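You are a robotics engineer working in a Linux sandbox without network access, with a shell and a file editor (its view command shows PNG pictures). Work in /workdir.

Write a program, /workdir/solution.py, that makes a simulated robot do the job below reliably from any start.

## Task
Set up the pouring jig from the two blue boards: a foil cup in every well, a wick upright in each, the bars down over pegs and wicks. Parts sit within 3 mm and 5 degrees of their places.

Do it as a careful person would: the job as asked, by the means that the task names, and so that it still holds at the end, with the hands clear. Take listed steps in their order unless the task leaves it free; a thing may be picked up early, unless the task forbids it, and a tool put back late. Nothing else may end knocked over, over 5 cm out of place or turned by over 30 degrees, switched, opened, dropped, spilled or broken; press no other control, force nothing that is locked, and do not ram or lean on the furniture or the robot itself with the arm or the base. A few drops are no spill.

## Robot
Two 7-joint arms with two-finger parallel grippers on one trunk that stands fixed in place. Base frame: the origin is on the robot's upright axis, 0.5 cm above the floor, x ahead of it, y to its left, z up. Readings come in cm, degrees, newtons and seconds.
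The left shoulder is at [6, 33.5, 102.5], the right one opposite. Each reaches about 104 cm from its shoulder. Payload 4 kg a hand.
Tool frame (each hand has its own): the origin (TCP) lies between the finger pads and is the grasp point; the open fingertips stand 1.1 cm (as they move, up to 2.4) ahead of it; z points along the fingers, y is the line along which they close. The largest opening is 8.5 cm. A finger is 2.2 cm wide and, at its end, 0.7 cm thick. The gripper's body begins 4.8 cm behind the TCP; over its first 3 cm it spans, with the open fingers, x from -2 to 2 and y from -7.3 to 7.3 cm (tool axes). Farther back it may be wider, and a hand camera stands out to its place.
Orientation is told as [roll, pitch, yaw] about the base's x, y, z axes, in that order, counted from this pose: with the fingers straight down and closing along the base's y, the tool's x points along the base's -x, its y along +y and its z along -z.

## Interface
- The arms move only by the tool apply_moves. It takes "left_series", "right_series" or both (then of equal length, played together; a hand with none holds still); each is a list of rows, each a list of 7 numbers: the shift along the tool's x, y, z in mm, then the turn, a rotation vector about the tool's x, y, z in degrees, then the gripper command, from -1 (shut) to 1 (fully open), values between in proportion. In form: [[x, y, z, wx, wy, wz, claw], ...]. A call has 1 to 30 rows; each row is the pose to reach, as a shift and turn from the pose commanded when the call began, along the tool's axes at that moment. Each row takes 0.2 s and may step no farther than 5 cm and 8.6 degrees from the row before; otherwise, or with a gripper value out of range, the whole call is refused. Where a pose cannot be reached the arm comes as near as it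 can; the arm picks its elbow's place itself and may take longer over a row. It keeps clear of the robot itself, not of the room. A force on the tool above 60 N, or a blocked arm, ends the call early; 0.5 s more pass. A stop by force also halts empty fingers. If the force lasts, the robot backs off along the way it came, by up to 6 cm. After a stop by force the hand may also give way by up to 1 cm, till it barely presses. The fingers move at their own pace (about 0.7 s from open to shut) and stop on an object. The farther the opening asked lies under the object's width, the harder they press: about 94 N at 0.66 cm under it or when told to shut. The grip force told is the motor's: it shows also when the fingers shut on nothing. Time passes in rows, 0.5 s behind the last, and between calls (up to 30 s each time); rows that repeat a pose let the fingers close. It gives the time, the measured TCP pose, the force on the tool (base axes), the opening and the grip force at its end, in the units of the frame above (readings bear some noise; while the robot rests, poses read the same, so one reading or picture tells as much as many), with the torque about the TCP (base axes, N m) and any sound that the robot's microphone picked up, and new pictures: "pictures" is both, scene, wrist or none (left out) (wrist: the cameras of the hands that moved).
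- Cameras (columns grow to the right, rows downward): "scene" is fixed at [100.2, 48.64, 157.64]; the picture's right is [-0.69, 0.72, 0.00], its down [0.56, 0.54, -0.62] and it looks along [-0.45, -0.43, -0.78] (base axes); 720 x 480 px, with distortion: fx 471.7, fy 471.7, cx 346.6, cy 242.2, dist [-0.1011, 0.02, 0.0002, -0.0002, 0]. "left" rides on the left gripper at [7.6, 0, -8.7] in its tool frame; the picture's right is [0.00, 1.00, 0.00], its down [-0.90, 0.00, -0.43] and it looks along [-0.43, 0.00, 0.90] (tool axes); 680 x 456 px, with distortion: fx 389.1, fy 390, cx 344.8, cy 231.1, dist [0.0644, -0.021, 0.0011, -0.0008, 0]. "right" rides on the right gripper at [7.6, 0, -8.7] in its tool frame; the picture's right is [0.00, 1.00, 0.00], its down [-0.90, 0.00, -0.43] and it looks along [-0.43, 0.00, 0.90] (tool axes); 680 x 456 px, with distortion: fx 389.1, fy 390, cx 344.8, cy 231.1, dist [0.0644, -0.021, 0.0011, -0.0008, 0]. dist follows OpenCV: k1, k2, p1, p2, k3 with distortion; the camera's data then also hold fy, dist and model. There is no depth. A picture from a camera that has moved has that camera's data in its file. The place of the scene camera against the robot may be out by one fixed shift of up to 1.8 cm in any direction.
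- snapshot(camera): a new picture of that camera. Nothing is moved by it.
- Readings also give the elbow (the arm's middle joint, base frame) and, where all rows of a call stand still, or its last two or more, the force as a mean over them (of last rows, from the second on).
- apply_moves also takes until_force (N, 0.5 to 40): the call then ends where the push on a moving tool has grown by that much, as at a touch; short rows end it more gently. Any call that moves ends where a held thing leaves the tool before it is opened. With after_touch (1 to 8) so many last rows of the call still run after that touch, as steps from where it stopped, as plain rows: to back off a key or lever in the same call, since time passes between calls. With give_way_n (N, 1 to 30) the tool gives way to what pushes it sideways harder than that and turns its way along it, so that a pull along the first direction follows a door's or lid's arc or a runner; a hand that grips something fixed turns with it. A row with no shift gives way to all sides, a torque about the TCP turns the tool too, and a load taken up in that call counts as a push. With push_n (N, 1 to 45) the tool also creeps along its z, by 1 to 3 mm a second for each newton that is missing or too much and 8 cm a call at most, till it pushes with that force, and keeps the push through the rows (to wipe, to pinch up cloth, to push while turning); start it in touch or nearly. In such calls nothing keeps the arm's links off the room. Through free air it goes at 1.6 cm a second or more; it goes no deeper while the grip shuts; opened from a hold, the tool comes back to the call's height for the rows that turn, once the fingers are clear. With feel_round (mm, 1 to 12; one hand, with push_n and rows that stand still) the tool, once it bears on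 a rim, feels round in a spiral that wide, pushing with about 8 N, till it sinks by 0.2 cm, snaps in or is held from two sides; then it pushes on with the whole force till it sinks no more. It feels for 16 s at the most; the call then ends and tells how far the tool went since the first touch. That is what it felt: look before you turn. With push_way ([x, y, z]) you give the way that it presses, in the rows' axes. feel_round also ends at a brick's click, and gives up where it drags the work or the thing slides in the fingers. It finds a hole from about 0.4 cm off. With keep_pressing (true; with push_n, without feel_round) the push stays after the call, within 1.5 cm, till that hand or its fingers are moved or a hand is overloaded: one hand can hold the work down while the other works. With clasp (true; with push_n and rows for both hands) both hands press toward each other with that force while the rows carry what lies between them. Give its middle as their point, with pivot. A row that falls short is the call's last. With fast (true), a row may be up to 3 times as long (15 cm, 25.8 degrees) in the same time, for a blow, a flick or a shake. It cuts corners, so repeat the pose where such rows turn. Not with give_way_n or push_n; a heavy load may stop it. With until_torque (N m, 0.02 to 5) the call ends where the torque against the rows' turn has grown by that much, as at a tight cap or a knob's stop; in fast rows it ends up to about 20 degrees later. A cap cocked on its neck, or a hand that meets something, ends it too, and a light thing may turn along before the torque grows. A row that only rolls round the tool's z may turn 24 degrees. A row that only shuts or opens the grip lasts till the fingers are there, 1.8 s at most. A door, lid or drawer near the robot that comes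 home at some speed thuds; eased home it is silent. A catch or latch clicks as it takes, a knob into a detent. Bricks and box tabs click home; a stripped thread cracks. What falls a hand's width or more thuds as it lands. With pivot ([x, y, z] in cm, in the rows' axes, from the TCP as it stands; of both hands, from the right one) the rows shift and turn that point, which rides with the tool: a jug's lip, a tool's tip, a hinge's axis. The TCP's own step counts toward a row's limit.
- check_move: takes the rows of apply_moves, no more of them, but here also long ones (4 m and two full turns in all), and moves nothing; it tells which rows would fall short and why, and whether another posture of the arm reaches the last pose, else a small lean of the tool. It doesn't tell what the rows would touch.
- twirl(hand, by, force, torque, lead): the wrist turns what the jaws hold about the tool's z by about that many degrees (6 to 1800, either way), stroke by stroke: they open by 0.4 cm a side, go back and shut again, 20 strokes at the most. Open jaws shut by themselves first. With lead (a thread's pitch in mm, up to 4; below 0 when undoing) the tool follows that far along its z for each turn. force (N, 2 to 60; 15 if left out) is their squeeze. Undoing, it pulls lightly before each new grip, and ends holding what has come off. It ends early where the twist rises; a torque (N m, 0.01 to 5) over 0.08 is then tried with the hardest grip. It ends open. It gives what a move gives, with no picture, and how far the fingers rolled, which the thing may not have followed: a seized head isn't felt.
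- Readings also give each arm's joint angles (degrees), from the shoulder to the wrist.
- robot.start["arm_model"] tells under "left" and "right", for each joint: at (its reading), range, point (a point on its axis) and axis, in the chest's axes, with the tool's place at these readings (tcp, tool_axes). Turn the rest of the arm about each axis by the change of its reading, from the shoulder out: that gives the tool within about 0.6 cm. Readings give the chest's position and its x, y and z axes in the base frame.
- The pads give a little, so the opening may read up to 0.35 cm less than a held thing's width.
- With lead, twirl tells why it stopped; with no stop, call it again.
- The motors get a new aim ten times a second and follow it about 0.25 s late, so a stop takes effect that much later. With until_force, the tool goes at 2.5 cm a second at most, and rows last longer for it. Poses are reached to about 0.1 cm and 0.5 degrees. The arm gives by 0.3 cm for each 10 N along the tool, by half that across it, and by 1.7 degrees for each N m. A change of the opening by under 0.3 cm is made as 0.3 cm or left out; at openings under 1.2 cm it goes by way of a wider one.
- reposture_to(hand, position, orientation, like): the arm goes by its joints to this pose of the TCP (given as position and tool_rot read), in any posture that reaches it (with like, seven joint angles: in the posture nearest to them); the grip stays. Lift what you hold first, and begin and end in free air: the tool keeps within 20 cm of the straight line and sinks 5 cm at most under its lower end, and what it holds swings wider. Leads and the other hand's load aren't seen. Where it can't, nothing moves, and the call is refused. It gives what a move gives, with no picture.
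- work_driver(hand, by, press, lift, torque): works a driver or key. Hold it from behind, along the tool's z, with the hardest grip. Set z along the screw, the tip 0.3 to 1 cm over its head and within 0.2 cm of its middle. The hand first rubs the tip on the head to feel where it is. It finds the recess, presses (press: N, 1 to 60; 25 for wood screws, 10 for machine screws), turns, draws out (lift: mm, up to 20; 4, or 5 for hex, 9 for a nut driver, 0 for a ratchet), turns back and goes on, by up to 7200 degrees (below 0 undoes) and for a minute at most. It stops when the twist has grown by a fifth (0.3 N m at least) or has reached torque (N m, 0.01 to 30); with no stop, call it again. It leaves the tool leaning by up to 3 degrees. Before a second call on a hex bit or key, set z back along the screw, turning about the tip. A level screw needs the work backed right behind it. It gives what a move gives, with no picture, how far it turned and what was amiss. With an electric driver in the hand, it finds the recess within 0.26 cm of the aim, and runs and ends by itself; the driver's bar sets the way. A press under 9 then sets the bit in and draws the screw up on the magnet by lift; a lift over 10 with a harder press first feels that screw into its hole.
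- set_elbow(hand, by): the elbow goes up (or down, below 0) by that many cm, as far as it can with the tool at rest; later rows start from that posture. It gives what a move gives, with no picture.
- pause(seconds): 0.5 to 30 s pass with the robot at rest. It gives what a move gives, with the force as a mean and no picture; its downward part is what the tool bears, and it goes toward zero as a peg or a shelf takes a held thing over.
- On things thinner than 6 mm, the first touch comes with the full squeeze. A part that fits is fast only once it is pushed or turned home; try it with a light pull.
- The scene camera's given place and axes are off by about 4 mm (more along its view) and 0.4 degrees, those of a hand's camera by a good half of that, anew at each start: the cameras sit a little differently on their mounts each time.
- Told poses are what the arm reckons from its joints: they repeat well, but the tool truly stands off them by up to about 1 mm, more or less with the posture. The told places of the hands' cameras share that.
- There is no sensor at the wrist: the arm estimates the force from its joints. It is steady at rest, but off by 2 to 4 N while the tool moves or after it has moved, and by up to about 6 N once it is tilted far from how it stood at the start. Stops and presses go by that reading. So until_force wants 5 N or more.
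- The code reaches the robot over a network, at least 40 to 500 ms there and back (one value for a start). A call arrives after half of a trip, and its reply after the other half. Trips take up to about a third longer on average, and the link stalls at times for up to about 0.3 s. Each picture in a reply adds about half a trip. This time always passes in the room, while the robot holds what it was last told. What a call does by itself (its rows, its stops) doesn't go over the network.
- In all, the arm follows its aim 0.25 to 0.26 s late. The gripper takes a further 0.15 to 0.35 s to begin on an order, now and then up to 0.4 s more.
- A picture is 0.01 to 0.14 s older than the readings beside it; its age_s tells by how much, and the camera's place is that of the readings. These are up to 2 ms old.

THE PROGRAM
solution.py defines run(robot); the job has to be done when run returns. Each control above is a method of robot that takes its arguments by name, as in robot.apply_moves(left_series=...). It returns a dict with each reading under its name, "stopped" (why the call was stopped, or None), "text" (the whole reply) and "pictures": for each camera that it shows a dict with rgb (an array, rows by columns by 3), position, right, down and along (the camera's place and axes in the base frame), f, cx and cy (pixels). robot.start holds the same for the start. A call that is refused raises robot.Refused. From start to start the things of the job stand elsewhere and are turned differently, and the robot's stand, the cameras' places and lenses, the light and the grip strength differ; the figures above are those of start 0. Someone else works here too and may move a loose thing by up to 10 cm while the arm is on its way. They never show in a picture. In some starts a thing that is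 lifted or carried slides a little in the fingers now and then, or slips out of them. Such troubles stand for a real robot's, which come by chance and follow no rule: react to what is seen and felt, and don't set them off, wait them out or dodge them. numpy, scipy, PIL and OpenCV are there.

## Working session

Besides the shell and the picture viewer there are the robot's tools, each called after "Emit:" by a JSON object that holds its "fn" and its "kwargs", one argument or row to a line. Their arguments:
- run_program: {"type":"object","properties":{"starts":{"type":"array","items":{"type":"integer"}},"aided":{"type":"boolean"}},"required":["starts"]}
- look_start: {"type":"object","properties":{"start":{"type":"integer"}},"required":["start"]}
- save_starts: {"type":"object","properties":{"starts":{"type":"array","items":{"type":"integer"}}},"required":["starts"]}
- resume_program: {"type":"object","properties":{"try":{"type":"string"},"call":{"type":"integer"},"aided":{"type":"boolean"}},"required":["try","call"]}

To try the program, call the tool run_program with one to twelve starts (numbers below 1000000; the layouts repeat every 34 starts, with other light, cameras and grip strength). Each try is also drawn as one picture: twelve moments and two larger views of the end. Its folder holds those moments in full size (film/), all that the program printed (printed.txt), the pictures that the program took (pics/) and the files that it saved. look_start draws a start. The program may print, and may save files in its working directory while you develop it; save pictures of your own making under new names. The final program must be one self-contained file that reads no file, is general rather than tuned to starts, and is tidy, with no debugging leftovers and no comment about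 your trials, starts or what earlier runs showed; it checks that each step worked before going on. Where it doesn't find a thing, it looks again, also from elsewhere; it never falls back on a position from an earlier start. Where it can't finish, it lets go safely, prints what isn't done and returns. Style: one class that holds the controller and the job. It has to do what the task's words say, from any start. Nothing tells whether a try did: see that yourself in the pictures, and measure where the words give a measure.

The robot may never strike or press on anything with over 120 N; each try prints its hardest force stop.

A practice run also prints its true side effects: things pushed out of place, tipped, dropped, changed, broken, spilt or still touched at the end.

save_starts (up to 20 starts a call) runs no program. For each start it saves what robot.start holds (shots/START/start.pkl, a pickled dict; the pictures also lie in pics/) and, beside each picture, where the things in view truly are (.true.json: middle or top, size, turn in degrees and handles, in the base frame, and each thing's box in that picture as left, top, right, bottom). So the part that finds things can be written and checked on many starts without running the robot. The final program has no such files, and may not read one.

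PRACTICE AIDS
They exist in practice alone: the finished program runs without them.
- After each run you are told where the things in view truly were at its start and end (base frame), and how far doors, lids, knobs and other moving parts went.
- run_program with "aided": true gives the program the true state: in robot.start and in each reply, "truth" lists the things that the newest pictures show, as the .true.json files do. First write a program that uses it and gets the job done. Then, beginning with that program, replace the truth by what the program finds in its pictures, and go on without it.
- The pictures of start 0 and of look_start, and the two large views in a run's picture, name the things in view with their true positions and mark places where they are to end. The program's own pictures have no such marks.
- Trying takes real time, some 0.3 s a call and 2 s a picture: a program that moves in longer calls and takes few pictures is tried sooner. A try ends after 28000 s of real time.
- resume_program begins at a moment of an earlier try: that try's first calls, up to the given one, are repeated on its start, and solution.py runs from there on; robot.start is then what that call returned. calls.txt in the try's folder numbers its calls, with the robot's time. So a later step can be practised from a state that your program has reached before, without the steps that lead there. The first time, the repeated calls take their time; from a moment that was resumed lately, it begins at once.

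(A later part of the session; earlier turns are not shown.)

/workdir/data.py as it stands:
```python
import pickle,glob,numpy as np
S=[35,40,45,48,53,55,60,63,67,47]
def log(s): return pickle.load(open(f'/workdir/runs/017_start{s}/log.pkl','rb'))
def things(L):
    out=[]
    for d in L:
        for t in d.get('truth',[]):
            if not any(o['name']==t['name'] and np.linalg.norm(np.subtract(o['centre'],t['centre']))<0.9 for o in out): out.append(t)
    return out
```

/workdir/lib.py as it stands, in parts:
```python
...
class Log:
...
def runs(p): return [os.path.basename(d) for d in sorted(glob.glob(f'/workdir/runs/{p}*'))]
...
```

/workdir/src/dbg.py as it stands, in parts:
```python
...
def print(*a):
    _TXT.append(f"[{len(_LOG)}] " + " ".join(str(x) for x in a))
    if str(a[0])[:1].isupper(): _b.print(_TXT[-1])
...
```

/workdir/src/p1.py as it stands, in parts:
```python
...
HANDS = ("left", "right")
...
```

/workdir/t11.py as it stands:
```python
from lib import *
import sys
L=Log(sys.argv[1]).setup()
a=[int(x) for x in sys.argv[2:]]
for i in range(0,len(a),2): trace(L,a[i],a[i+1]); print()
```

```bash
cd /workdir && cat src/p1.py
```

```text
"""Sets up a tea light pouring jig: a cup in every well, a wick in every cup, bars on top.

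Lengths are in cm, angles in degrees, places in the robot's base frame.
"""
from contextlib import suppress
from functools import cache
from itertools import permutations, product
from types import SimpleNamespace as Record

import cv2
import numpy as np
from scipy.spatial.transform import Rotation

# The robot.
HANDS = ("left", "right")
SHOULDER = {"left": np.array([6.0, 33.5, 102.5]), "right": np.array([6.0, -33.5, 102.5])}
UPPER_ARM, FOREARM, WRIST_BACK = 42.1, 31.4, 31.0
WRIST_FAR = 71.8                        # how far the wrist's centre may be from the shoulder
CAMERA_AT = np.array([7.6, 0.0, -8.7])
CAMERA_TILT = 25.5
WIDE_OPEN = 8.5
FELT = 0.35                             # the least grip force that stands out from the noise
UP = np.array([0.0, 0.0, 1.0])
DOWN = np.diag([1.0, -1.0, -1.0])       # tool axes with the fingers down and the camera ahead
HAND_BOXES = [(-2.0, 2.0, -4.0, 4.0, -7.8, -4.8), (-4.3, 4.3, -4.3, 4.3, -31.0, -7.8),
              (3.5, 9.8, -2.2, 2.2, -12.5, -8.0), (4.3, 7.5, -4.7, 4.7, -17.0, -14.0)]
PAD_EDGES = np.array([                  # edges of an open finger that its camera sees, in the tool frame
    [(1.1, 4.91, -2.4), (1.1, 4.91, -0.8)], [(1.1, 4.4, -2.4), (1.1, 4.4, 0.3)],
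    [(-1.1, 4.26, -2.4), (-1.1, 4.26, 0.2)], [(-0.4, 4.25, 1.06), (0.4, 4.25, 1.06)],
    [(1.0, 4.38, 0.85), (1.0, 4.75, 0.85)], [(0.68, 4.5, -2.65), (0.68, 4.8, -2.65)]])

# The things. Heights count from the table top.
TABLE_GUESS = 76.0                      # only where the first look begins
JIG_HALF, JIG_TOP, WELL_FLOOR, WELL_RADIUS = np.array([12.5, 7.1]), 1.9, 1.4, 2.1
PEG_TOP, PEG_CAP = 5.5, 5.38
SAFE_HEIGHT = 6.4                       # nothing moves sideways below this
COLUMNS = (-8.7, -2.9, 2.9, 8.7)
WELLS = np.array([(a, b, WELL_FLOOR) for a in COLUMNS for b in (-2.6, 2.6)])
PEGS = np.array([(a, b, PEG_CAP) for a in COLUMNS for b in (-5.9, 5.9)])
BOARD_TOP = 0.8
BOARD_HALF = {"left": np.array([9.75, 9.75]), "right": np.array([13.0, 8.5])}
CUP_RADIUS, CUP_HEIGHT, CUP_FLOOR = 1.94, 1.6, 1.58
WICK_LENGTH, TAB_RADIUS = 3.5, 0.625
LYING_TILT, LYING_HEIGHT = 98.5, 0.38   # how a wick rests on its tab's edge and its tip
BAR_HALF, BAR_HOLES, HOLE_RADII = np.array([7.0, 0.9, 0.45]), (-5.9, -2.6, 2.6, 5.9), (0.51, 0.45, 0.45, 0.51)

# Where a camera looks from: its aim's shift outward and to the left, its distance, its tilt outward
# and to the left, and its spin.
CALIBRATION_STATIONS = [(0, 0, 22, 0, 20, 60), (-7, 0, 22, -10, 0, 25), (0, 0, 22, 0, -20, -60),
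                        (0, 9, 22, 20, 0, -25), (0, 0, 17, 8, 0, 0), (0, -9, 22, 10, 0, 10)]
JIG_STATIONS = [(-2, 5, 22, -5, -22, 0), (-2, 4, 22, 25, 0, 0), (-2, -4, 22, 25, 0, 0), (-2, -5, 22, -5, 22, 0),
                (-2, 0, 24, -8, 0, 0)]
BOARD_STATIONS = [(-8, 8, 27, 10, -10, 0), (2, 8, 27, 0, -10, 0), (3, 0, 27, -3, 0, 0),
                  (2, -8, 27, 0, 10, 0), (-8, -8, 27, 10, 10, 0), (-9, 0, 27, 12, 0, 0)]
WIDE_STATIONS = [(17 * np.cos(a) - 3, 19 * np.sin(a), 30, 5, 0, 0) for a in np.radians(range(180, -180, -40))]
CLOSE_STATIONS = [(-1, 0, 21, 24, -17, 0), (-1, 0, 21, 24, 17, 0), (-1, 0, 21, -8, 0, 0)]


# ---------------------------------------------------------------- geometry

def unit(v):
    return v / np.linalg.norm(v, axis=-1, keepdims=True)


def turn(axis, degrees):
    return cv2.Rodrigues(np.asarray(axis, float) * np.radians(degrees))[0]


def heading(v):
    return np.degrees(np.arctan2(v[1], v[0]))


def wrap(degrees, period=360.0):
    return (degrees + period / 2) % period - period / 2


def tilt_of(axis):
    return np.degrees(np.arctan2(np.hypot(axis[0], axis[1]), axis[2]))


def swing(axis):
    """The shortest turn from upright to that axis."""
    return turn(unit(np.array([1e-9 - axis[1], axis[0], 0.0])), tilt_of(axis))


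def thing_at(middle, axes, score=1.0):
    """A cup, wick or bar; the last of its axes is upright once it is in place."""
    return Record(middle=middle, axes=axes, axis=axes[:, 2], score=score)


def distance(one, other):
    return np.linalg.norm(one.middle - other.middle)


def placed(pose, points):
    """Points of a thing that stands level at pose (x, y, z, yaw), in the base frame."""
    return np.asarray(points, float) @ turn(UP, pose[3]).T + pose[:3]


def tip_ahead(opening):
    """How far the finger tips stand ahead of the TCP."""
    return np.interp(opening, [1.8, 3.0, 4.5, 6.0, 8.5], [2.42, 2.35, 2.17, 1.88, 1.1])


def finger_boxes(opening):
    """One finger and its links as boxes in the tool frame: (half x, y from, y to, z from, z to)."""
    y, z = opening / 2, tip_ahead(opening)
    return [(1.1, y, y + 0.7, z - 1.2, z), (1.15, y, y + 1.35, z - 3.75, z - 1.2),
            (1.4, y, y + 3.2, z - 5.2, z - 3.75), (1.9, min(y, 2.0), min(y + 5.6, 7.3), -7.8, z - 5.2)]


def outline(half, z, step):
    """Points round a rectangle, and the outward direction at each."""
    points, normals = [], []
    for axis, sign in product((0, 1), (-1, 1)):
        for along in np.arange(0.6 - half[1 - axis], half[1 - axis] - 0.5, step):
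            point, normal = np.array([along, along, z]), np.zeros(3)
            point[axis], normal[axis] = sign * half[axis], sign
            points.append(point)
            normals.append(normal)
    return np.array(points), np.array(normals)


# ---------------------------------------------------------------- pictures

def make_view(picture, opening, camera):
    """A hand camera's picture with its corrected place and the pixels that the fingers leave free."""
    axes = np.stack([picture[k] for k in ("right", "down", "along")], 1).astype(float)
    view = Record(rgb=picture["rgb"].astype(np.float32), told=(np.array(picture["position"], float), axes),
                  focal=np.array([picture["f"], picture["fy"]]), dist=picture["dist"],
                  middle=np.array([picture["cx"], picture["cy"]]))
    view.log = np.log(cv2.GaussianBlur(view.rgb, (0, 0), 0.7) + 12)
    view.blue = view.log[..., 2] - view.log[..., 0]
    view.pale = (view.log[..., 0] + view.log[..., 2]) / 2 - np.abs(view.blue - camera.grey)
    on_tool = mounted(Record(**{**vars(view), "told": camera.told}), camera.mount)
    hidden = np.zeros(view.blue.shape, np.uint8)
    for (x, y0, y1, z0, z1), side in product(finger_boxes(opening), (-1, 1)):
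        corners = product((-x, x), (side * y0, side * y1), (max(z0, -6.0), min(z1 + 0.6, tip_ahead(opening))))
        cv2.fillConvexPoly(hidden, cv2.convexHull(project(on_tool, list(corners)).astype(np.int32)), 1)
    hidden = cv2.dilate(hidden, np.ones((15, 15), np.uint8))
    hidden[:3], hidden[-3:], hidden[:, :3], hidden[:, -3:] = 1, 1, 1, 1
    view.free = (1 - hidden).astype(np.float32)
    return mounted(view, camera.mount)


def mounted(view, mount):
    """The view with its camera shifted and turned by mount, in the camera's own axes."""
    eye, axes = view.told
    view.eye = eye + axes @ mount[:3]
    view.axes = axes @ Rotation.from_rotvec(mount[3:], degrees=True).as_matrix()
    return view


def project(view, points):
    local = (np.asarray(points, float) - view.eye) @ view.axes
    x, y = np.moveaxis(local[..., :2] / np.maximum(local[..., 2:], 0.5), -1, 0)
    k1, k2, p1, p2, k3 = view.dist
    r = np.minimum(x * x + y * y, 2.0)
    gain = 1 + r * (k1 + r * (k2 + r * k3))
    bent = [x * gain + 2 * p1 * x * y + p2 * (r + 2 * x * x), y * gain + 2 * p2 * x * y + p1 * (r + 2 * y * y)]
    return np.stack(bent, -1) * view.focal + view.middle


def scale_at(view, point):
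    """Pixels per cm at that point."""
    return view.focal[0] / max((point - view.eye) @ view.axes[:, 2], 3.0)


def sample(image, pixels):
    grid = np.ascontiguousarray(pixels, np.float32).reshape(len(pixels) if pixels.ndim > 1 else 1, -1, 2)
    values = cv2.remap(image, grid, None, cv2.INTER_LINEAR, borderMode=cv2.BORDER_REPLICATE)
    return values.reshape(pixels.shape[:-1] + image.shape[2:])


def in_sight(view, points):
    return sample(view.free, project(view, points)) > 0.99


def level_grid(middle, half, step):
    """A level grid of points round middle; rows run along x."""
    xs, ys = (np.arange(-h, h + step / 2, step) for h in half)
    return np.stack(np.broadcast_arrays(xs[:, None], ys[None], 0.0), -1) + middle


def crest(profiles):
    """Where each row is highest, counted from its middle to a part of a sample, and how high."""
    rows, best = np.arange(len(profiles)), profiles[:, 1:-1].argmax(1) + 1
    a, b, c = (profiles[rows, best + k] for k in (-1, 0, 1))
    part = np.clip((a - c) / np.minimum(2 * (a - 2 * b + c), -1e-9), -1, 1)
    return best + part - (profiles.shape[1] - 1) / 2, np.where((b >= a) & (b >= c), b, 0.0)


def cross_cuts(view, points, tangents, reach):
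    """Short pixel lines across a curve: their middles, directions and samples half a pixel apart."""
    pixels = project(view, points)
    along = unit(project(view, points + 0.05 * tangents) - pixels + 1e-9)
    across = np.stack([-along[:, 1], along[:, 0]], 1)
    count = int(2 * reach * scale_at(view, points.mean(0))) + 4
    return pixels, across, pixels[:, None] + across[:, None] * np.arange(-count, count + 1)[:, None] / 2


def find_edges(view, points, tangents, reach):
    """The sharpest change of colour across a curve: pixels, directions across, and which count."""
    pixels, across, cuts = cross_cuts(view, points, tangents, reach)
    colours = cv2.GaussianBlur(sample(view.rgb, cuts), (9, 1), 1.6)
    shift, sharp = crest(np.linalg.norm(colours[:, 2:] - colours[:, :-2], axis=2))
    return pixels + across * shift[:, None] / 2, across, (sharp > 4) & (sample(view.free, cuts).min(1) > 0.99)


def find_spot(view, image, point, radius, reach):
    """The round bright spot of image nearest to a point: its pixel and its contrast."""
    scale, pixel = scale_at(view, point), project(view, point)
    size, span = radius * scale, int(reach * scale) + 2
    pad = int(4 * size) + 2
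    steps = np.arange(-span - pad, span + pad + 1.0)
    patch = sample(image, np.stack(np.meshgrid(steps, steps), -1) + pixel)
    blob = cv2.GaussianBlur(patch, (0, 0), 0.6 * size) - cv2.GaussianBlur(patch, (0, 0), 1.1 * size)
    blob = blob[pad:-pad, pad:-pad]
    row, column = np.unravel_index(blob.argmax(), blob.shape)
    shift, contrast = crest(np.array([blob[row], blob[:, column]]))
    return pixel + shift, contrast.min() * (sample(view.free, pixel + shift) > 0.99)


def robust_fit(misses, state, scale, stiffness):
    """Gauss-Newton steps in which large misses count less and less; stiffness draws the state to zero."""
    state = np.array(state, float)
    spring = np.eye(len(state)) * stiffness
    for width in scale * np.array([4.0, 2.5, 1.5, 1.0, 1.0, 1.0]):
        miss = misses(state)
        slopes = np.stack([(misses(state + 1e-3 * step) - miss) / 1e-3 for step in np.eye(len(state))], 1)
        weighed = slopes / (1 + (miss[:, None] / width) ** 2)
        state -= np.linalg.solve(weighed.T @ slopes + spring + 1e-3 * np.eye(len(state)),
                                 weighed.T @ miss + spring @ state)
    return state


def stamp(points, weights, step):
    """A filter kernel that sums weights at these level offsets."""
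    cells = np.round(points[:, :2] / step).astype(int)
    half = np.abs(cells).max()
    kernel = np.zeros((2 * half + 1, 2 * half + 1), np.float32)
    np.add.at(kernel, tuple((cells + half).T), weights)
    return kernel


def slide(image, kernel):
    return cv2.filter2D(image.astype(np.float32), -1, kernel, borderType=cv2.BORDER_REPLICATE)


def ring_scores(view, grid, step, radius, faint):
    """For each point of a level grid, how much of a ring round it is lined with edges (1 at most)."""
    pixels = project(view, grid)
    flat = cv2.GaussianBlur(sample(view.log, pixels), (0, 0), 0.6)
    edge = ((np.gradient(flat, axis=0) + 1j * np.gradient(flat, axis=1)) ** 2).mean(2)
    edge *= sample(view.free, pixels) / (np.abs(edge) + faint ** 2)
    angles = np.linspace(0, 2 * np.pi, 180, endpoint=False)
    ring = radius * np.stack([np.cos(angles), np.sin(angles)], 1)
    return (slide(edge.real, stamp(ring, np.cos(2 * angles) / 180, step))
            + slide(edge.imag, stamp(ring, np.sin(2 * angles) / 180, step)))


# ---------------------------------------------------------------- finding the jig and the boards

def search_jig(views, table, middle, half):
    """The pose at which eight rings lie like the wells, or None."""
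    step = 0.16
    grid = level_grid([*middle[:2], table + JIG_TOP], half, step)
    rings = np.max([ring_scores(v, grid + UP * rise, step, radius, 0.025) for v in views
                    for rise, radius in ((0.0, WELL_RADIUS), (WELL_FLOOR + CUP_HEIGHT - JIG_TOP, CUP_RADIUS))], 0)
    rings = cv2.GaussianBlur(cv2.dilate(rings, np.ones((3, 3), np.uint8)), (0, 0), 0.8)
    best, pose = 0.38, None
    for yaw in np.arange(-180.0, 0.0, 1.5):
        score = slide(rings, stamp(WELLS @ turn(UP, yaw).T, 1 / 8, step))
        if score.max() > best:
            best, pose = score.max(), np.array([*grid.reshape(-1, 3)[score.argmax()][:2], table, yaw])
    return pose


def jig_marks(view, pose, reach):
    """The jig's peg caps and top edges in a view: their points on the jig, pixels and directions."""
    points, normals = outline(JIG_HALF, JIG_TOP, 1.2)
    world, outward = placed(pose, points), normals @ turn(UP, pose[3]).T
    pixels, across, good = find_edges(view, world, np.cross(UP, outward), reach)
    good &= ((view.eye - world) * outward).sum(1) < 0
    marks = list(zip(points[good], pixels[good], across[good]))
    for peg in PEGS:
        pixel, contrast = find_spot(view, view.blue, placed(pose, peg), 0.22, reach)
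        if contrast > 0.04:
            marks += [(peg, pixel, way) for way in np.eye(2)]
    return [np.array([m[k] for m in marks]).reshape(-1, size) for k, size in enumerate((3, 2, 2))]


def mark_misses(view, pose, marks):
    points, pixels, across = marks
    return ((project(view, placed(pose, points)) - pixels) * across).sum(1)


def fit_jig(views, pose, reaches=(0.5, 0.25), freedom=3):
    """Refines the jig's x, y and yaw (with freedom 4, also its height); tells if its marks agree."""
    ways = np.eye(4)[[0, 1, 3, 2][:freedom]]
    for reach in reaches:
        marks = [jig_marks(v, pose, reach) for v in views]

        def misses(x):
            return np.concatenate([mark_misses(v, pose + x @ ways, m) for v, m in zip(views, marks)])
        pose = pose + robust_fit(misses, np.zeros(freedom), 3 * reach, 0.3) @ ways
    agree = np.abs(misses(np.zeros(freedom))) < 2.5
    return pose, agree.sum() > max(9, 0.55 * len(agree))


def calibrate(views, pose, camera):
    """Sets the camera's true place and its grey from its finger pads and views all round the jig.

    Gives the jig's pose, or None where the views do not agree on one.
    """
    pads = Record(**{**vars(views[0]), "told": camera.told, "free": np.ones_like(views[0].free),
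                     "rgb": np.mean([v.rgb for v in views], 0)})
    ends = np.concatenate([PAD_EDGES, PAD_EDGES * [1, -1, 1]])
    points = np.linspace(ends[:, 0], ends[:, 1], 6).reshape(-1, 3)
    tangents = np.tile(unit(ends[:, 1] - ends[:, 0]), (6, 1))
    state = np.r_[fit_jig(views, pose, (1.0, 0.6), 4)[0], camera.mount]
    for reach, scale, pad_weight in ((0.6, 1.5, 0), (0.3, 0.6, 0), (0.3, 1.0, 4), (0.2, 0.6, 4)):
        marks = [jig_marks(mounted(v, state[4:]), state[:4], reach) for v in views]
        pixels, across, good = find_edges(mounted(pads, state[4:]), points, tangents, reach / 2.5)

        def misses(x):
            on_jig = [mark_misses(mounted(v, x[4:]), x[:4], m) for v, m in zip(views, marks)]
            on_pads = ((project(mounted(pads, x[4:]), points) - pixels) * across).sum(1)[good]
            return np.concatenate(on_jig + [on_pads] * pad_weight)
        state = robust_fit(misses, state, scale, scale ** 2 * np.repeat([0, 20, 60], [4, 5, 1]))
    fits = [(np.abs(mark_misses(mounted(v, state[4:]), state[:4], m)) < 1.5).sum() for v, m in zip(views, marks)]
    if np.median(fits) < 18:
        return None
    camera.mount = state[4:]
    face = list(product([1.1], (-4.65, 4.65), np.linspace(-2.3, 0.0, 8)))
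    red, _, blue = np.log(sample(pads.rgb, project(mounted(pads, camera.mount), face)).mean(0) + 12)
    camera.grey = blue - red
    return state[:4]


def search_board(views, table, middle, half, board_half):
    """The pose of the blue rectangle of that size, or None."""
    step = 0.3
    grid = level_grid([*middle[:2], table + BOARD_TOP], half, step)
    slope, seen = np.zeros((2,) + grid.shape[:2]), 1e-6
    for view in views:
        pixels = project(view, grid)
        change = np.array(np.gradient(cv2.GaussianBlur(sample(view.blue, pixels), (0, 0), 0.8)))
        free = sample(view.free, pixels)
        slope, seen = slope + free * change / (np.hypot(*change) + 0.12), seen + free
    points, normals = outline(board_half, 0.0, step)
    best, pose = 0.3, None
    for yaw in np.arange(-180.0, 0.0, 1.5):
        spin = turn(UP, yaw).T
        score = sum(slide(slope[k] / seen, stamp(points @ spin, -(normals @ spin)[:, k] / len(points), step))
                    for k in (0, 1))
        if score.max() > best:
            best, pose = score.max(), np.array([*grid.reshape(-1, 3)[score.argmax()][:2], table, yaw])
    return pose
```

```bash
cd /workdir && cat src/p2.py src/p3.py src/p4.py src/dbg.py
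```

```text
# ---------------------------------------------------------------- finding cups

def circle(axes, count):
    """Unit vectors all round each of these axes."""
    first = unit(np.cross(axes, [0.8, 0.5, 0.01]))
    angles = np.linspace(0, 2 * np.pi, count, endpoint=False)[:, None]
    return first[..., None, :] * np.cos(angles) + np.cross(axes, first)[..., None, :] * np.sin(angles)


def leaning(tilts, count):
    """Directions at these tilts from upright, count of them all round for each."""
    return np.array([turn(UP, 360 * k / count) @ turn([0, 1, 0], tilt) @ UP
                     for tilt in tilts for k in range(count if tilt else 1)])


def peaks(score, grid, least, apart, most):
    """The highest points of a map that lie well apart."""
    score, found = score.copy(), []
    while len(found) < most and score.max() > least:
        found.append(grid.reshape(-1, 3)[score.argmax()])
        score[np.linalg.norm(grid - found[-1], axis=-1) < apart] = least
    return found


def rim_scores(view, middles, axes):
    """How clearly a pale rim shows for each middle and axis, and the part of it that is in sight."""
    base, spokes = middles.mean(0), circle(axes, 20)
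    shifts = (project(view, middles) - project(view, base))[:, None, None].astype(np.float32)
    inner, outer = (shifts + project(view, base + (CUP_RADIUS + d) * spokes).astype(np.float32) for d in (-0.15, 0.2))
    free = sample(view.free, outer)
    drop = np.clip((sample(view.pale, inner) - sample(view.pale, outer)) / 0.3, -0.5, 1)
    return (drop * free).mean(2), free.mean(2)


def fit_cup(views, cup, held=False):
    """Refines a cup's rim; its score is the part of the rim that lies on edges.

    A held cup is only shifted, square to its own y.
    """
    rim, axes = cup.middle + cup.axis * CUP_HEIGHT / 2, cup.axes
    for reach in (0.3, 0.2, 0.15):
        spokes, marks = circle(axes[:, 2], 48), []
        for view in views:
            pixels, across, cuts = cross_cuts(view, rim + CUP_RADIUS * spokes, np.cross(axes[:, 2], spokes), reach)
            pale = cv2.GaussianBlur(np.exp(sample(view.pale, cuts)), (9, 1), 1.4)
            outward = np.sign(((pixels - project(view, rim)) * across).sum(1))[:, None]
            shift, drop = crest((pale[:, :-2] - pale[:, 2:]) * outward)
            marks.append((pixels + across * shift[:, None] / 2, across, drop > 0.02 * pale.mean(1),
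                          sample(view.free, cuts).min(1) > 0.99))

        def misses(x):
            points = rim + axes @ x[:3] + (CUP_RADIUS + x[5]) * (spokes + np.cross(axes[:, :2] @ x[3:5], spokes))
            return np.concatenate([((project(v, points) - pixels) * across).sum(1)[sharp & free] / scale_at(v, rim)
                                   for v, (pixels, across, sharp, free) in zip(views, marks)]) * 15
        state = robust_fit(misses, np.zeros(6), 0.8, [1, 1e6, 100, 1e6, 1e6, 2000] if held else [1, 1, 10, 60, 60, 2000])
        score = (np.abs(misses(state)) < 1.2).sum() / max(sum(m[3].sum() for m in marks), min(24 * len(views), 60))
        rim, axes = rim + axes @ state[:3], axes @ Rotation.from_rotvec([*state[3:5], 0]).as_matrix()
    return thing_at(rim - axes[:, 2] * CUP_HEIGHT / 2, swing(axes[:, 2]), score)


def search_cups(views, table, middle, half):
    """All cups that stand mouth up in that area."""
    step = 0.3
    grid = level_grid([*middle[:2], table + 2.0], half, step)
    spokes = circle(UP, 24)
    kernel = stamp(np.concatenate([spokes * r for r in (0.6, 1.3, 3.0)]), np.repeat([1, 1, -2], 24) / 48, step)
    blobs, seen = 0.0, 0.3
    for view in views:
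        pixels = project(view, grid)
        free = sample(view.free, pixels)
        blobs, seen = blobs + free * slide(sample(view.pale, pixels), kernel), seen + free
    axes, cups = leaning((0, 15, 26), 12), []
    for spot in peaks(blobs / seen, grid, 0.2, 3.0, 36):
        middles = np.concatenate([level_grid(spot + [0, 0, z], (1.2, 1.2), 0.2).reshape(-1, 3)
                                  for z in np.arange(-0.4, 1.7, 0.4)])
        score, free = np.sum([rim_scores(v, middles, axes) for v in views], 0)
        score = score / np.maximum(free, 1.5)
        where, which = np.unravel_index(score.argmax(), score.shape)
        if score.max() > 0.65:
            cup = fit_cup(views, thing_at(middles[where] - axes[which] * CUP_HEIGHT / 2, swing(axes[which])))
            cups.append(thing_at(cup.middle, cup.axes, (cup.score + score.max()) / 2))
    return best_apart(cups, 0.69, 2.0)


# ---------------------------------------------------------------- finding wicks

def wick_on(foot, axis, score):
    return thing_at(foot + axis * WICK_LENGTH / 2, swing(axis), score)


def foot_of(wick):
    return wick.middle - wick.axis * WICK_LENGTH / 2


def agreement(views, images, points):
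    """The mean of the views' images at these points; low where under three views see them."""
    pixels = [project(v, points) for v in views]
    frees = [sample(v.free, p) for v, p in zip(views, pixels)]
    return sum(sample(i, p) * f for i, p, f in zip(images, pixels, frees)) / np.maximum(sum(frees), min(len(views), 2.5))


def band(image, size):
    """What stands out in an image at about that radius in pixels."""
    return cv2.GaussianBlur(image, (0, 0), 0.5 * size) - cv2.GaussianBlur(image, (0, 0), 1.3 * size)


def stem_marks(view, points, axis, reach, pale):
    """The middle of a thin line across each point: pixels, directions, contrast, and which are in sight.

    With pale, only a line that is paler than both its sides counts.
    """
    pixels, across, cuts = cross_cuts(view, points, axis, reach)
    aside = across[:, None] * (0.17 * scale_at(view, points.mean(0)) + 2)
    image = view.pale[..., None] if pale else view.log
    middle, one, other = (cv2.GaussianBlur(sample(image, cuts + k * aside), (9, 1), 1.5) for k in (0, 1, -1))
    if pale:
        shift, height = crest(np.exp(middle) - (np.exp(one) + np.exp(other)) / 2)
        contrast = middle - np.maximum(one, other)
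    else:
        stands_out = np.linalg.norm(middle - (one + other) / 2, axis=2)
        contrast = stands_out - np.linalg.norm(one - other, axis=2) / 2
        shift, height = crest(stands_out + contrast)
    contrast = contrast[np.arange(len(points)), np.round(shift + (cuts.shape[1] - 1) / 2).astype(int)] * (height > 0)
    side_on = np.linalg.norm(np.cross(unit(points - view.eye), axis), axis=1) > 0.2
    return pixels + across * shift[:, None] / 2, across, contrast, side_on & (sample(view.free, cuts).min(1) > 0.99)


def fit_standing(views, foot, reaches=(0.2, 0.12)):
    """Refines the place of an upright wick by its tab, stem and tip; the score is the part that agrees."""
    spokes = circle(UP, 16)
    tab, stem = TAB_RADIUS * spokes + 0.04 * UP, np.linspace(1.2, 3.1, 10)[:, None] * UP
    shape = np.concatenate([tab, stem, np.tile(UP * (WICK_LENGTH - 0.05), (10, 1))])
    for reach in reaches:
        marks = []
        for view in views:
            rim, rim_across, sharp = find_edges(view, foot + tab, np.cross(UP, spokes), reach)
            line, line_across, contrast, side_on = stem_marks(view, foot + stem, UP, reach, False)
            dot, bright = find_spot(view, view.pale, foot + shape[-1], 0.13, reach)
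            marks.append((np.concatenate([rim, line, np.tile(dot, (10, 1))]),
                          np.concatenate([rim_across, line_across, np.tile(np.eye(2), (5, 1))]),
                          np.r_[sharp, contrast > 0.05, [bright > 0.02] * 10],
                          np.r_[[True] * 16, side_on, [True] * 10] & in_sight(view, foot + shape)))

        def misses(x):
            return np.concatenate([((project(v, foot + [*x, 0] + shape) - pixels) * across).sum(1)[good & seen]
                                   * 16 / max(scale_at(v, foot), 16) for v, (pixels, across, good, seen) in zip(views, marks)])
        foot = foot + [*robust_fit(misses, np.zeros(2), 0.6, 1.0), 0]
    return wick_on(foot, UP, (np.abs(misses(np.zeros(2))) < 1.2).sum() / max(sum(m[3].sum() for m in marks), 30))


def fit_tip(views, wick):
    """Refines an upright wick of which only the end shows; the score is the part of it that agrees."""
    tip = wick.middle + UP * (WICK_LENGTH / 2 - 0.05)
    spots = [find_spot(view, view.pale, tip, 0.13, 0.35) for view in views]

    def misses(x):
        return np.concatenate([project(view, tip + [*x, 0]) - pixel for view, (pixel, _) in zip(views, spots)])
    shift = robust_fit(misses, np.zeros(2), 1.0, 0.5)
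    agree = (np.linalg.norm(misses(shift).reshape(-1, 2), axis=1) < 3) & [bright > 0.03 for _, bright in spots]
    return thing_at(wick.middle + [*shift, 0], wick.axes, agree.sum() / max(sum(in_sight(v, tip) for v in views), 2))


def search_standing(views, level, middle, half):
    """The wicks that stand on a surface at that level: a round tab, and a bright tip right over it."""
    step = 0.1
    grid = level_grid([*middle[:2], level], half, step)
    dots = [cv2.dilate(np.clip(band(v.pale, 0.1 * scale_at(v, grid.mean((0, 1))) + 1) / 0.14, 0, 1), np.ones((2, 2)))
            for v in views]
    tips = agreement(views, dots, grid + UP * (WICK_LENGTH - 0.05))
    frees = [sample(v.free, project(v, grid)) for v in views]
    tabs = sum(ring_scores(v, grid, step, TAB_RADIUS, 0.03) for v in views) / np.maximum(sum(frees), min(len(views), 2.5))
    return [fit_standing(views, spot) for spot in peaks(tips * np.maximum(tabs, 0), grid, 0.15, 1.0, 14)]


def search_cup_floor(views, seat):
    """What looks most like a wick that stands anywhere in the cup round that seat."""
    step, foot = 0.05, foot_of(seat)
    grid = level_grid(foot, (2.0, 2.0), step)
    tabs = sum(ring_scores(v, grid, step, TAB_RADIUS, 0.03) for v in views) * (np.linalg.norm(grid - foot, axis=2) < 1.25)
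    return max((fit_standing(views, spot) for spot in [foot] + peaks(tabs, grid, 0.0, 0.25, 3)), key=lambda w: w.score)


def tab_score(views, foot, axis):
    """How much two spots beside the stem's end differ from what is round them."""
    changes = []
    for view in views:
        aside = unit(np.cross(foot - view.eye, axis) + 1e-9)
        ahead = np.cross(aside, unit(foot - view.eye))
        points = foot + np.array([[side * a * aside + b * ahead for side in (-1, 1)]
                                  for a, b in ((0.42, 0), (0.95, 0), (0.42, 0.85), (0.42, -0.85))])
        if in_sight(view, points).all():
            colours = sample(view.log, project(view, points))
            changes.append(np.minimum(np.linalg.norm(colours[1:] - colours[0], axis=2).min(0) / 0.3, 1).mean())
    return np.mean(changes) if changes else 0.0


def fit_lying(views, middle, axis):
    """Refines the line of a stem that lies or leans, then finds its ends and which of them has the tab."""
    along = np.linspace(-1.2, 1.2, 13)[:, None]
    for reach in (0.25, 0.12):
        ways = circle(axis, 4)[:2]
        marks = [stem_marks(v, middle + along * axis, axis, reach, True) for v in views]

        def misses(x):
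            points = middle + x[:2] @ ways + along * (axis + x[2:] @ ways)
            return np.concatenate([((project(v, points) - pixels) * across).sum(1)[seen & (contrast > 0.15)]
                                   for v, (pixels, across, contrast, seen) in zip(views, marks)])
        state = robust_fit(misses, np.zeros(4), 0.6, 3.0)
        middle, axis = middle + state[:2] @ ways, unit(axis + state[2:] @ ways)
    along = np.arange(-4.0, 4.01, 0.05)
    marks = [stem_marks(v, middle + along[:, None] * axis, axis, 0.0, True) for v in views]
    full = [max(np.median(m[2][np.abs(along) < 1.2]), 0.3) for m in marks]
    profile = (sum(np.clip(contrast / f, 0, 1) * seen for f, (_, _, contrast, seen) in zip(full, marks))
               / np.maximum(sum(m[3] for m in marks), min(len(views), 2)))
    best = wick_on(middle, axis, 0.0)
    for way, tip in product((1, -1), np.arange(0.825, 2.6, 0.05)):
        back = tip - way * along
        stem, beyond = (back > 0) & (back < 2.6), (back < -0.2) & (back > -0.9) | (back > WICK_LENGTH + 0.5)
        step = profile[(back > 0) & (back < 0.4)].mean() - profile[(back < 0) & (back > -0.4)].mean()
        foot = middle + way * axis * (tip - WICK_LENGTH)
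        if step > 0.3:
            score = (profile[stem].mean() - profile[beyond].mean() + step + tab_score(views, foot, axis)) / 3
            if score > best.score:
                best = wick_on(foot, way * axis, score)
    return best


def search_lying(views, table, middle, half):
    """The wicks that lie or lean: pale lines of a wick's length on which the views agree."""
    lines, spots = [], []
    for view in views:
        size = 2 * int(0.22 * scale_at(view, np.array([*middle[:2], table])) + 1.5) + 1
        thin = cv2.morphologyEx(view.pale, cv2.MORPH_TOPHAT, cv2.getStructuringElement(cv2.MORPH_ELLIPSE, (size, size)))
        lines.append(cv2.dilate(np.clip(thin / 0.3 - 0.4, 0, 1), np.ones((3, 3))))
    for height in (0.4, 1.2, 2.3, 3.0):
        grid = level_grid([*middle[:2], table + height], half, 0.14)
        agree = cv2.GaussianBlur(agreement(views, lines, grid), (0, 0), 0.8)
        top = (agree > 0.45) & (agree >= cv2.dilate(agree, np.ones((11, 11))))
        spots += zip(agree[top], grid[top])
    axes = np.concatenate([leaning([82], 72), leaning(np.arange(30, 91, 7.5), 48)])
    offsets, guesses = axes[:, None] * np.arange(-2.4, 2.5, 0.4)[:, None], []
    for _, spot in sorted(spots, key=lambda s: -s[0])[:500]:
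        agree = cv2.blur(agreement(views, lines, spot + offsets) * (spot[2] + offsets[..., 2] > table), (7, 1))[:, 3:-3]
        which, where = np.unravel_index(agree.argmax(), agree.shape)
        guesses.append(Record(score=agree.max(), middle=spot + offsets[which, where + 3], axis=axes[which]))
    return [fit_lying(views, guess.middle, guess.axis) for guess in best_apart(guesses, 0.55, 0.5)[:80]]


def best_apart(things, least, apart):
    """The things that score that much, best first, without those that are near a better one."""
    kept = []
    for thing in sorted(things, key=lambda t: -t.score):
        if thing.score > least and all(distance(thing, other) > apart for other in kept):
            kept.append(thing)
    return kept


def fit_wick(views, wick):
    return fit_standing(views, foot_of(wick)) if tilt_of(wick.axis) < 5 else fit_lying(views, wick.middle, wick.axis)


def at_rest(wick, table):
    """The wick as it must be if it lies flat on the table, a board or the jig; otherwise as it was seen."""
    for height in table + LYING_HEIGHT + np.array([0.0, BOARD_TOP, JIG_TOP]):
        if abs(wick.middle[2] - height) < 0.25 and abs(tilt_of(wick.axis) - LYING_TILT) < 8:
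            axis = turn(UP, heading(wick.axis)) @ turn([0, 1, 0], LYING_TILT) @ UP
            return thing_at(np.array([*wick.middle[:2], height]), swing(axis), wick.score)
    return wick


def search_wicks(views, table, middle, half):
    """All loose wicks in that area, the clearest first."""
    wicks = [w for level in (0.0, BOARD_TOP, CUP_FLOOR, JIG_TOP)
             for w in search_standing(views, table + level, middle, half)]
    for wick in search_lying(views, table, middle, half):
        if -0.45 < wick.axis[2] < 0.96 and foot_of(wick)[2] - TAB_RADIUS * np.hypot(*wick.axis[:2]) > table - 0.3:
            wicks.append(at_rest(wick, table))
    return best_apart(wicks, 0.62, 0.9)


# ---------------------------------------------------------------- finding bars

def axes_along(way):
    """The axes of a bar that lies along that way with its holes upright."""
    across = unit(np.cross(UP, way))
    return np.stack([unit(way), across, np.cross(unit(way), across)], 1)


def fit_bar(views, bar, held=False):
    """Refines a bar's pose by the edges of its top; the score is the part of them that agrees."""
    middle, axes = bar.middle, bar.axes
    points, normals = outline(BAR_HALF, BAR_HALF[2], 0.6)
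    spokes = circle(UP, 20)
    points = np.concatenate([points] + [r * spokes + [x, 0, BAR_HALF[2]] for x, r in zip(BAR_HOLES, HOLE_RADII)])
    tangents = np.cross(UP, np.concatenate([normals] + [spokes] * 4))

    def moved(x):
        return middle + axes @ x[:3], axes @ Rotation.from_rotvec(x[3:] / BAR_HALF[0]).as_matrix()
    for reach in (0.25, 0.15, 0.1):
        marks = [find_edges(v, middle + points @ axes.T, tangents @ axes.T, reach) for v in views]

        def misses(x):
            centre, turned = moved(x)
            return np.concatenate([((project(v, centre + points @ turned.T) - pixels) * across).sum(1)[good]
                                   * 16 / max(scale_at(v, middle), 16) for v, (pixels, across, good) in zip(views, marks)])
        middle, axes = moved(robust_fit(misses, np.zeros(6), 0.6, [1, 1, 1 + 30 * held, 1000, 1, 1]))
    seen = sum(in_sight(v, middle + points @ axes.T).sum() for v in views)
    return thing_at(middle, axes, (np.abs(misses(np.zeros(6))) < 1.3).sum() / max(seen, 60))


def search_bars(views, table, middle, half):
    """All loose bars in that area: four dark holes in a row."""
    scales = [scale_at(v, np.array([*middle[:2], table + 2.0])) for v in views]
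    dark = [np.clip(-band(v.log[..., 0], 0.4 * scale) / 0.4, 0, 1.5) for v, scale in zip(views, scales)]
    grids = np.array([level_grid([*middle[:2], table + z], half, 0.15) for z in np.arange(0.65, 4.6, 0.4)])
    agree = np.array([agreement(views, dark, grid) for grid in grids])
    holes = peaks(agree.max(0), np.take_along_axis(grids, agree.argmax(0)[None, ..., None], 0)[0], 0.35, 1.2, 60)
    guesses = []
    for (one, other), (a, b) in product(permutations(holes, 2), ((0, 3), (0, 2))):
        if abs(np.linalg.norm(other - one) - BAR_HOLES[b] + BAR_HOLES[a]) < 0.25:
            way = unit(other - one)
            row = one + np.outer(np.subtract(BAR_HOLES, BAR_HOLES[a]), way)
            score = np.sqrt(agreement(views, dark, row)).mean() - agreement(views, dark, np.r_[row + way, row - way]).mean()
            guesses.append(thing_at(row.mean(0) - 0.2 * UP, axes_along(way), score))
    return best_apart([fit_bar(views, g) for g in best_apart(guesses, 0.55, 0.5)[:24]], 0.6, 1.2)


import pickle as _pk, builtins as _b, traceback as _tb
_LOG = []; _TXT = []
def print(*a):
    _TXT.append(f"[{len(_LOG)}] " + " ".join(str(x) for x in a))
    if str(a[0])[:1].isupper(): _b.print(_TXT[-1])
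class _Proxy:
    def __init__(s, r): s.r = r; s.start = r.start; s.Refused = r.Refused
    def __getattr__(s, n):
        def f(**k):
            o = getattr(s.r, n)(**k)
            d = dict(o); d['pictures'] = {c: {**p, 'rgb': None} for c, p in (o.get('pictures') or {}).items()}
            _LOG.append((n, k, d))
            if o.get('stopped'): print('stop', o['stopped'])
            return o
        return f
_JOB = []
_init = JigSetter.__init__
def _keep(s, r): _JOB.append(s); _init(s, r)
JigSetter.__init__ = _keep
def run(robot):
    try: MAIN
    except Exception: _b.print(_tb.format_exc()[-1500:])
    finally:
        _pk.dump(({k: v for k, v in robot.start.items() if k != 'pictures'}, _LOG), open('log.pkl', 'wb')); open('notes.txt', 'w').write('\n'.join(_TXT) + '\n')
        _pk.dump(({h: a.camera for h, a in _JOB[0].arms.items()}, {h: a.jig for h, a in _JOB[0].arms.items()}, _JOB[0].board), open('setup.pkl', 'wb'))
```

```bash
cd /workdir && cat > t24.py <<'E'
from lib import *
import sys
# texts of calls that fell short
for r in runs(sys.argv[1]):
    L=Log(r); c=0
    for n,(name,k,d) in enumerate(L.calls,1):
        if name!='apply_moves': continue
        t=d['text']
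        m=re.search(r'[^\n]*(short|near as|could not|cannot|limit)[^\n]*',t)
        if m and c<int(sys.argv[2]):
            c+=1; h='left' if 'left_series' in k else 'right'
            print(r[4:],n,h[0],np.round(d[h+'_position']),np.round(d[h+'_tool_rot']),np.round(d[h+'_joint angles']),m[0][:260])
E
python3 t24.py 020 3; python3 -c "
from lib import *
L=Log('020_start71')
for h in HANDS: print([j['range'] for j in L.start['arm_model'][h]['joints']] if 'joints' in L.start['arm_model'][h] else L.start['arm_model'][h])
print(L.calls[8][2]['text'])
"
```

```text
start70 90 l [50. 13. 87.] [  7.  54. 158.] [-23.  56. -59. 145. -20. -60.  48.] left hand out of reach, approached as far as the arm can: row 6 (row 6: joint 4 at its end (1 is at the shoulder); short by 1.2 cm and 2.0 degrees)
start70 92 l [50. 13. 87.] [  7.  54. 158.] [-23.  56. -59. 145. -20. -60.  48.] left hand out of reach, approached as far as the arm can: row 1 (row 1: joint 4 at its end (1 is at the shoulder); short by 3.4 cm and 6.0 degrees)
start70 95 l [50. 13. 87.] [  7.  54. 157.] [-23.  56. -59. 145. -20. -60.  48.] left hand out of reach, approached as far as the arm can: row 1 (row 1: joint 4 at its end (1 is at the shoulder); short by 2.1 cm and 6.0 degrees)
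start71 3 l [ 47.  32. 107.] [ -0.   7. -53.] [142. -57.  70.  83.  56. 118. 175.] left hand out of reach, approached as far as the arm can: row 8 (row 8: joint 6, 7 at its end (1 is at the shoulder); short by 0.5 cm and 5.0 degrees)
start71 5 l [ 47.  32. 107.] [ -0.   7. -53.] [142. -57.  70.  83.  56. 118. 176.] left hand out of reach, approached as far as the arm can: row 1 (row 1: joint 6, 7 at its end (1 is at the shoulder); short by 0.7 cm and 7.0 degrees)
start71 8 l [ 47.  32. 107.] [ -0.   7. -53.] [142. -57.  70.  83.  56. 117. 176.] left hand out of reach, approached as far as the arm can: row 1 (row 1: joint 6, 7 at its end (1 is at the shoulder); short by 3.0 cm and 8.0 degrees)
start73 3 l [ 48.  30. 108.] [ 0.  6. 45.] [  44.   52.  109.   80.  -52.  118. -175.] left hand out of reach, approached as far as the arm can: row 7 (row 7: joint 6, 7 at its end (1 is at the shoulder); short by 0.5 cm and 4.0 degrees)
start73 5 l [ 48.  30. 108.] [-0.  7. 45.] [  44.   52.  109.   80.  -52.  118. -175.] left hand out of reach, approached as far as the arm can: row 1 (row 1: joint 6, 7 at its end (1 is at the shoulder); short by 0.7 cm and 7.0 degrees)
start73 8 l [ 48.  31. 108.] [-0.  6. 46.] [  44.   52.  109.   80.  -52.  117. -176.] left hand out of reach, approached as far as the arm can: row 1 (row 1: joint 6, 7 at its end (1 is at the shoulder); short by 1.3 cm and 7.0 degrees)
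start76 509 r [63.  3. 86.] [ -0.  20. 180.] [  70.   82.  103.   74.   92.  -85. -176.] right hand out of reach, approached as far as the arm can: row 9 (row 9: joint 7 at its end (1 is at the shoulder); short by 0.7 cm and 0.0 degrees)
start76 511 r [63.  3. 86.] [ -0.  20. 180.] [  70.   82.  103.   74.   92.  -85. -176.] right hand out of reach, approached as far as the arm can: row 1 (row 1: joint 7 at its end (1 is at the shoulder); short by 2.3 cm and 0.0 degrees)
start76 556 r [62.  3. 86.] [  -0.   20. -180.] [  70.   82.  103.   74.   92.  -84. -175.] right hand out of reach, approached as far as the arm can: row 12 (row 12: joint 7 at its end (1 is at the shoulder); short by 3.1 cm and 0.0 degrees)
start77 65 l [42. 31. 94.] [  2.  34. 174.] [ -3.   0.  -2. 143. -60.   6.  66.] left hand out of reach, approached as far as the arm can: row 2 (row 2: joint 4 at its end (1 is at the shoulder); short by 0.9 cm and 5.0 degrees)
start77 67 l [42. 31. 94.] [  2.  34. 174.] [ -3.  -0.  -2. 144. -70.   6.  76.] left hand out of reach, approached as far as the arm can: row 1 (row 1: joint 4 at its end (1 is at the shoulder); short by 1.3 cm and 7.0 degrees)
start77 70 l [42. 31. 94.] [  2.  35. 174.] [ -3.  -0.  -1. 145. -82.   6.  88.] left hand out of reach, approached as far as the arm can: row 1 (row 1: joint 4 at its end (1 is at the shoulder); short by 0.9 cm and 6.0 degrees)
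{'at': [121.23, -42.77, 75.97, 96.86, 41.39, 94.28, 133.75], 'range': [[-175.0, 175.0], [-126.0, 126.0], [-175.0, 175.0], [2.0, 145.0], [-175.0, 175.0], [-117.0, 117.0], [-175.0, 175.0]], 'point': [[6.0, 33.0, -12.84], [6.46, 32.72, 0.0], [14.41, 44.61, 15.44], [21.45, 56.52, 31.31], [35.46, 41.2, 33.3], [42.76, 33.57, 34.11], [42.77, 33.55, 17.36]], 'axis': [[0.0, 0.0, -1.0], [0.8551, -0.5184, 0.0], [0.3521, 0.5807, 0.734], [0.5766, 0.4832, -0.6588], [0.6899, -0.7199, 0.0758], [0.7219, 0.692, 0.0005], [0.0011, -0.0004, -1.0]], 'slides': [False, False, False, False, False, False, False], 'tcp': [42.78, 33.54, 3.16], 'tool_axes': [[-1.0, -0.0006, -0.0011], [-0.0006, 1.0, -0.0004], [0.0011, -0.0004, -1.0]]}
{'at': [44.03, 17.06, 0.59, 75.25, -0.18, 87.75, 136.42], 'range': [[-175.0, 175.0], [-126.0, 126.0], [-175.0, 175.0], [2.0, 145.0], [-175.0, 175.0], [-117.0, 117.0], [-175.0, 175.0]], 'point': [[6.0, -33.0, -12.84], [6.37, -33.39, 0.0], [11.25, -29.56, 20.11], [15.25, -24.8, 40.22], [29.93, -10.01, 39.38], [37.6, -2.72, 38.96], [37.57, -2.72, 22.21]], 'axis': [[0.0, 0.0, 1.0], [-0.6951, 0.7189, 0.0], [-0.2109, -0.2039, -0.956], [-0.688, 0.7257, -0.003], [-0.7252, -0.6874, 0.0402], [-0.6879, 0.7258, 0.0002], [0.0008, 0.0005, 1.0]], 'slides': [False, False, False, False, False, False, False], 'tcp': [37.56, -2.72, 8.01], 'tool_axes': [[-1.0, 0.0019, 0.0008], [0.0019, 1.0, -0.0005], [-0.0008, -0.0005, -1.0]]}
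clock: 7.1
left_position: [47.2, 31.74, 106.81]
left_tool_rot: [-0.1, 7.1, -53.3]
left_wrist_force: [-1.2, -3.4, -0.3]
left_mean force: [-1.33, -3.47, -0.37]
left_wrist_torque: [0.33, -0.18, -0.17]
left_gripper_width: 8.53
left_grip_force: 0.0
left_joint angles: [142.2, -56.7, 70.2, 83.1, 56.2, 117.4, 175.6]
left_elbow: [34.1, 53.6, 126.08]
right_position: [37.56, -2.72, 110.48]
right_tool_rot: [0.0, 0.0, -0.1]
right_wrist_force: [-0.3, -1.4, -1.2]
right_mean force: [-0.3, -1.45, -1.13]
right_wrist_torque: [0.17, -0.02, -0.16]
right_gripper_width: 8.53
right_grip_force: 0.0
right_joint angles: [44.0, 17.1, 0.6, 75.3, -0.2, 87.7, 136.4]
right_elbow: [15.31, -24.78, 142.7]
left joints allow a turn about the tool's z of: [0.0, -360.0]
chest position: [-0.01, -0.0, 102.48]
chest axes: [[1.0, 0.0, 0.0], [0.0, 1.0, 0.0], [0.0, 0.0, 1.0]]
```

```bash
cd /workdir && python3 t11.py 020_start71 1 14; grep -v "^\[[0-9]*\] \(sits\|held\|slid\|approach\|put\|survey\)" runs/020_start76/notes.txt | cut -c1-150 | head -20;  grep -v "^\[[0-9]*\] \(sits\|held\|slid\|approach\|put\|survey\)" runs/020_start77/notes.txt | cut -c1-150 | head -20
```

```text
1 pic
2 pic
3 l 21 8.5 [ 47.3   31.69 106.89] [ -0.   7. -53.] F [-1. -2.  0.] w 8.53 0.1 
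4 l 2 8.5 [ 47.29  31.71 106.9 ] [ -0.   7. -53.] F [-1. -2.  1.] w 8.53 0.1 
5 l 20 8.5 [ 47.29  31.71 106.91] [ -0.   7. -53.] F [-1. -3.  0.] w 8.53 0.1 
6 l 2 8.5 [ 47.29  31.71 106.9 ] [ -0.   7. -53.] F [-1. -3.  0.] w 8.53 0.1 
7 pic
8 l 12 8.5 [ 47.2   31.75 106.82] [ -0.   7. -53.] F [-1. -3. -0.] w 8.53 0.1 
9 l 2 8.5 [ 47.2   31.74 106.81] [ -0.   7. -53.] F [-1. -3. -0.] w 8.53 0.0 
10 l 12 8.5 [ 47.15  31.77 106.79] [  0.   7. -54.] F [-1. -3. -0.] w 8.53 0.0 
11 l 2 8.5 [ 47.15  31.79 106.81] [  0.   7. -54.] F [-1. -3. -1.] w 8.53 0.1 
     Giving up: the left hand did not get where it was sent.
12 l 2 8.5 [ 47.15  31.79 106.81] [  0.   7. -54.] F [-1. -3. -1.] w 8.53 0.1 
13 l 2 8.5 [ 47.15  31.79 106.81] [  0.   7. -54.] F [-1. -3. -1.] w 8.53 0.0 
14 l 12 8.5 [ 47.07  31.86 106.8 ] [  0.   7. -54.] F [-0. -4. -0.] w 8.53 0.0 

[408] Looking again: a wick does not seem to sit right.
[512] Looking again: the right hand did not get where it was sent.
[559] Looking again: the right hand did not get where it was sent.
[606] Looking again: the right hand did not get where it was sent.
[653] Looking again: the right hand did not get where it was sent.
[700] Looking again: the right hand did not get where it was sent.
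[747] Looking again: the right hand did not get where it was sent.
[794] Looking again: the right hand did not get where it was sent.
[806] Not done: 4 of the 4 bars are not in place.
[527] Looking again: the right hand did not get where it was sent.
[577] Looking again: the right hand did not get where it was sent.
[626] Looking again: the right hand did not get where it was sent.
[675] Looking again: the right hand did not get where it was sent.
[724] Looking again: the right hand did not get where it was sent.
[775] Looking again: the right hand did not get where it was sent.
[822] Looking again: the right hand did not get where it was sent.
[836] Not done: 4 of the 4 bars are not in place.
```

```bash
cd /workdir && cat > t25.py <<'E'
from lib import *
import sys
for r in runs('019')+runs('020'):
    L=Log(r)
    for h in HANDS:
        J=np.array([L.start[h+'_joint angles']]+[d[h+'_joint angles'] for n,k,d in L.calls if n=='apply_moves' and h+'_series' in k])
        print(r[9:],h[0],np.round(J[0]).astype(int),'j3',np.round(J[np.linspace(0,len(J)-1,8).astype(int),2]).astype(int))
E
python3 t25.py; ls shots | tr '\n' ' '
```

```text
101 l [ -1  32 -39  75  19  80 143] j3 [-39  20  50  34  61  46  68  84]
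101 r [-40  33 -79  86  32  87 141] j3 [-79 -14 -37 -33 -47 -84 -52 -76]
69 l [-41  38 -76  90  37  82 142] j3 [-76 -41   5 -26  16  34  39  70]
69 r [ 40  18  -6  85   2  77 135] j3 [ -6   0 -24  12   9 -10  -2   5]
72 l [  2  22 -39  83  14  80 138] j3 [-39  22  15 -14  17  16   8  26]
72 r [-34  20 -74  86  20  88 140] j3 [-74 -64 -66 -58 -37 -56 -40 -52]
78 l [ -55    4    0   90    0   85 -125] j3 [  0 -42   4 -16  -7  -6 -36  34]
78 r [ -15   23   29   69  -11   90 -138] j3 [ 29 -42 -28   0 -15  14 -17  67]
82 l [ -2  32 -40  76  20  79 143] j3 [-40   6   2  -7  26  88  52  79]
82 r [ -6  16 -40  85  11  82 146] j3 [-40 -59 -42 -48   1 -58  -6 -19]
87 l [ 38  18  -6  89   2  73 135] j3 [ -6  74  39  -4 -35 -19  16  23]
87 r [  33   23   67   84  -21   86 -147] j3 [ 67 -22 -15 -32 -40  14 -27  21]
89 l [-10  12 -38  87   8  83 152] j3 [-38  10  23  14  24 -17   9  34]
89 r [-32  41 -75  83  39  85 138] j3 [-75 -50 -54 -57  -5 -40  -5 -20]
94 l [-16  22 -40  80  14  84 156] j3 [-40 -28  46 -12  12  47  49  61]
94 r [-18  27 -49  84  20  78 148] j3 [-49 -21 -47 -38  21  -8 -20 -23]
135 l [  3  34 -39  70  21  82 140] j3 [-39  30  16  33  60  51  68  80]
135 r [-44  30 -80  86  30  88 145] j3 [-80 -54 -60 -35 -60 -66 -67 -72]
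68 l [ -1  28 -33  75  15  81 149] j3 [-33  11 -15  46  61  43  55  81]
68 r [-18  18 -55  87  15  83 143] j3 [-55 -45 -48 -61 -41 -69 -57 -61]
70 l [-18  26 -48  81  19  82 150] j3 [-48 -59 -86 -67 -84 -69 -92 -98]
70 r [-21  19 -59  84  16  86 142] j3 [-59 -29 -49 -56 -54 -72 -79 -84]
71 l [121 -43  76  97  41  94 134] j3 [76 70 70 70 70 70 70 69]
71 r [ 44  17   1  75   0  88 136] j3 [1 1 1 1 1 1 1 1]
73 l [  50   15   63   91  -14   82 -166] j3 [ 63 109 109 109 110 110 110 111]
73 r [-11  33 -49  80  25  78 141] j3 [-49 -49 -49 -49 -49 -49 -49 -49]
75 l [ -1  14 -33  79   8  89 149] j3 [-33 -10   2  23  -3  37  19  70]
75 r [-17  30 -52  82  24  80 144] j3 [-52 -35 -29 -49 -32 -58 -51 -55]
76 l [-11  27 -41  83  17  77 150] j3 [-41 -24  38  56  60  48 -44 -65]
76 r [ -6  30 -43  75  20  82 144] j3 [-43  54  39  56  97 106 112  98]
77 l [  0  20 -39  85  13  79 141] j3 [-39  -2  39 -24 -24 -44 -45 -74]
77 r [-34  32 -71  87  30  82 142] j3 [-71  42  34  67  88 102 112  98]
81 l [ -6   8 -27  89   4  84 158] j3 [-27   4  71  60  53  62  53  80]
81 r [ 14  24 -28  82  11  77 138] j3 [-28   4 -36 -26 -26 -48 -44 -36]
0 1 10 11 12 13 14 15 16 17 18 19 2 20 21 22 23 24 25 26 27 28 29 3 30 31 32 33 4 5 6 7 8 9 
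```

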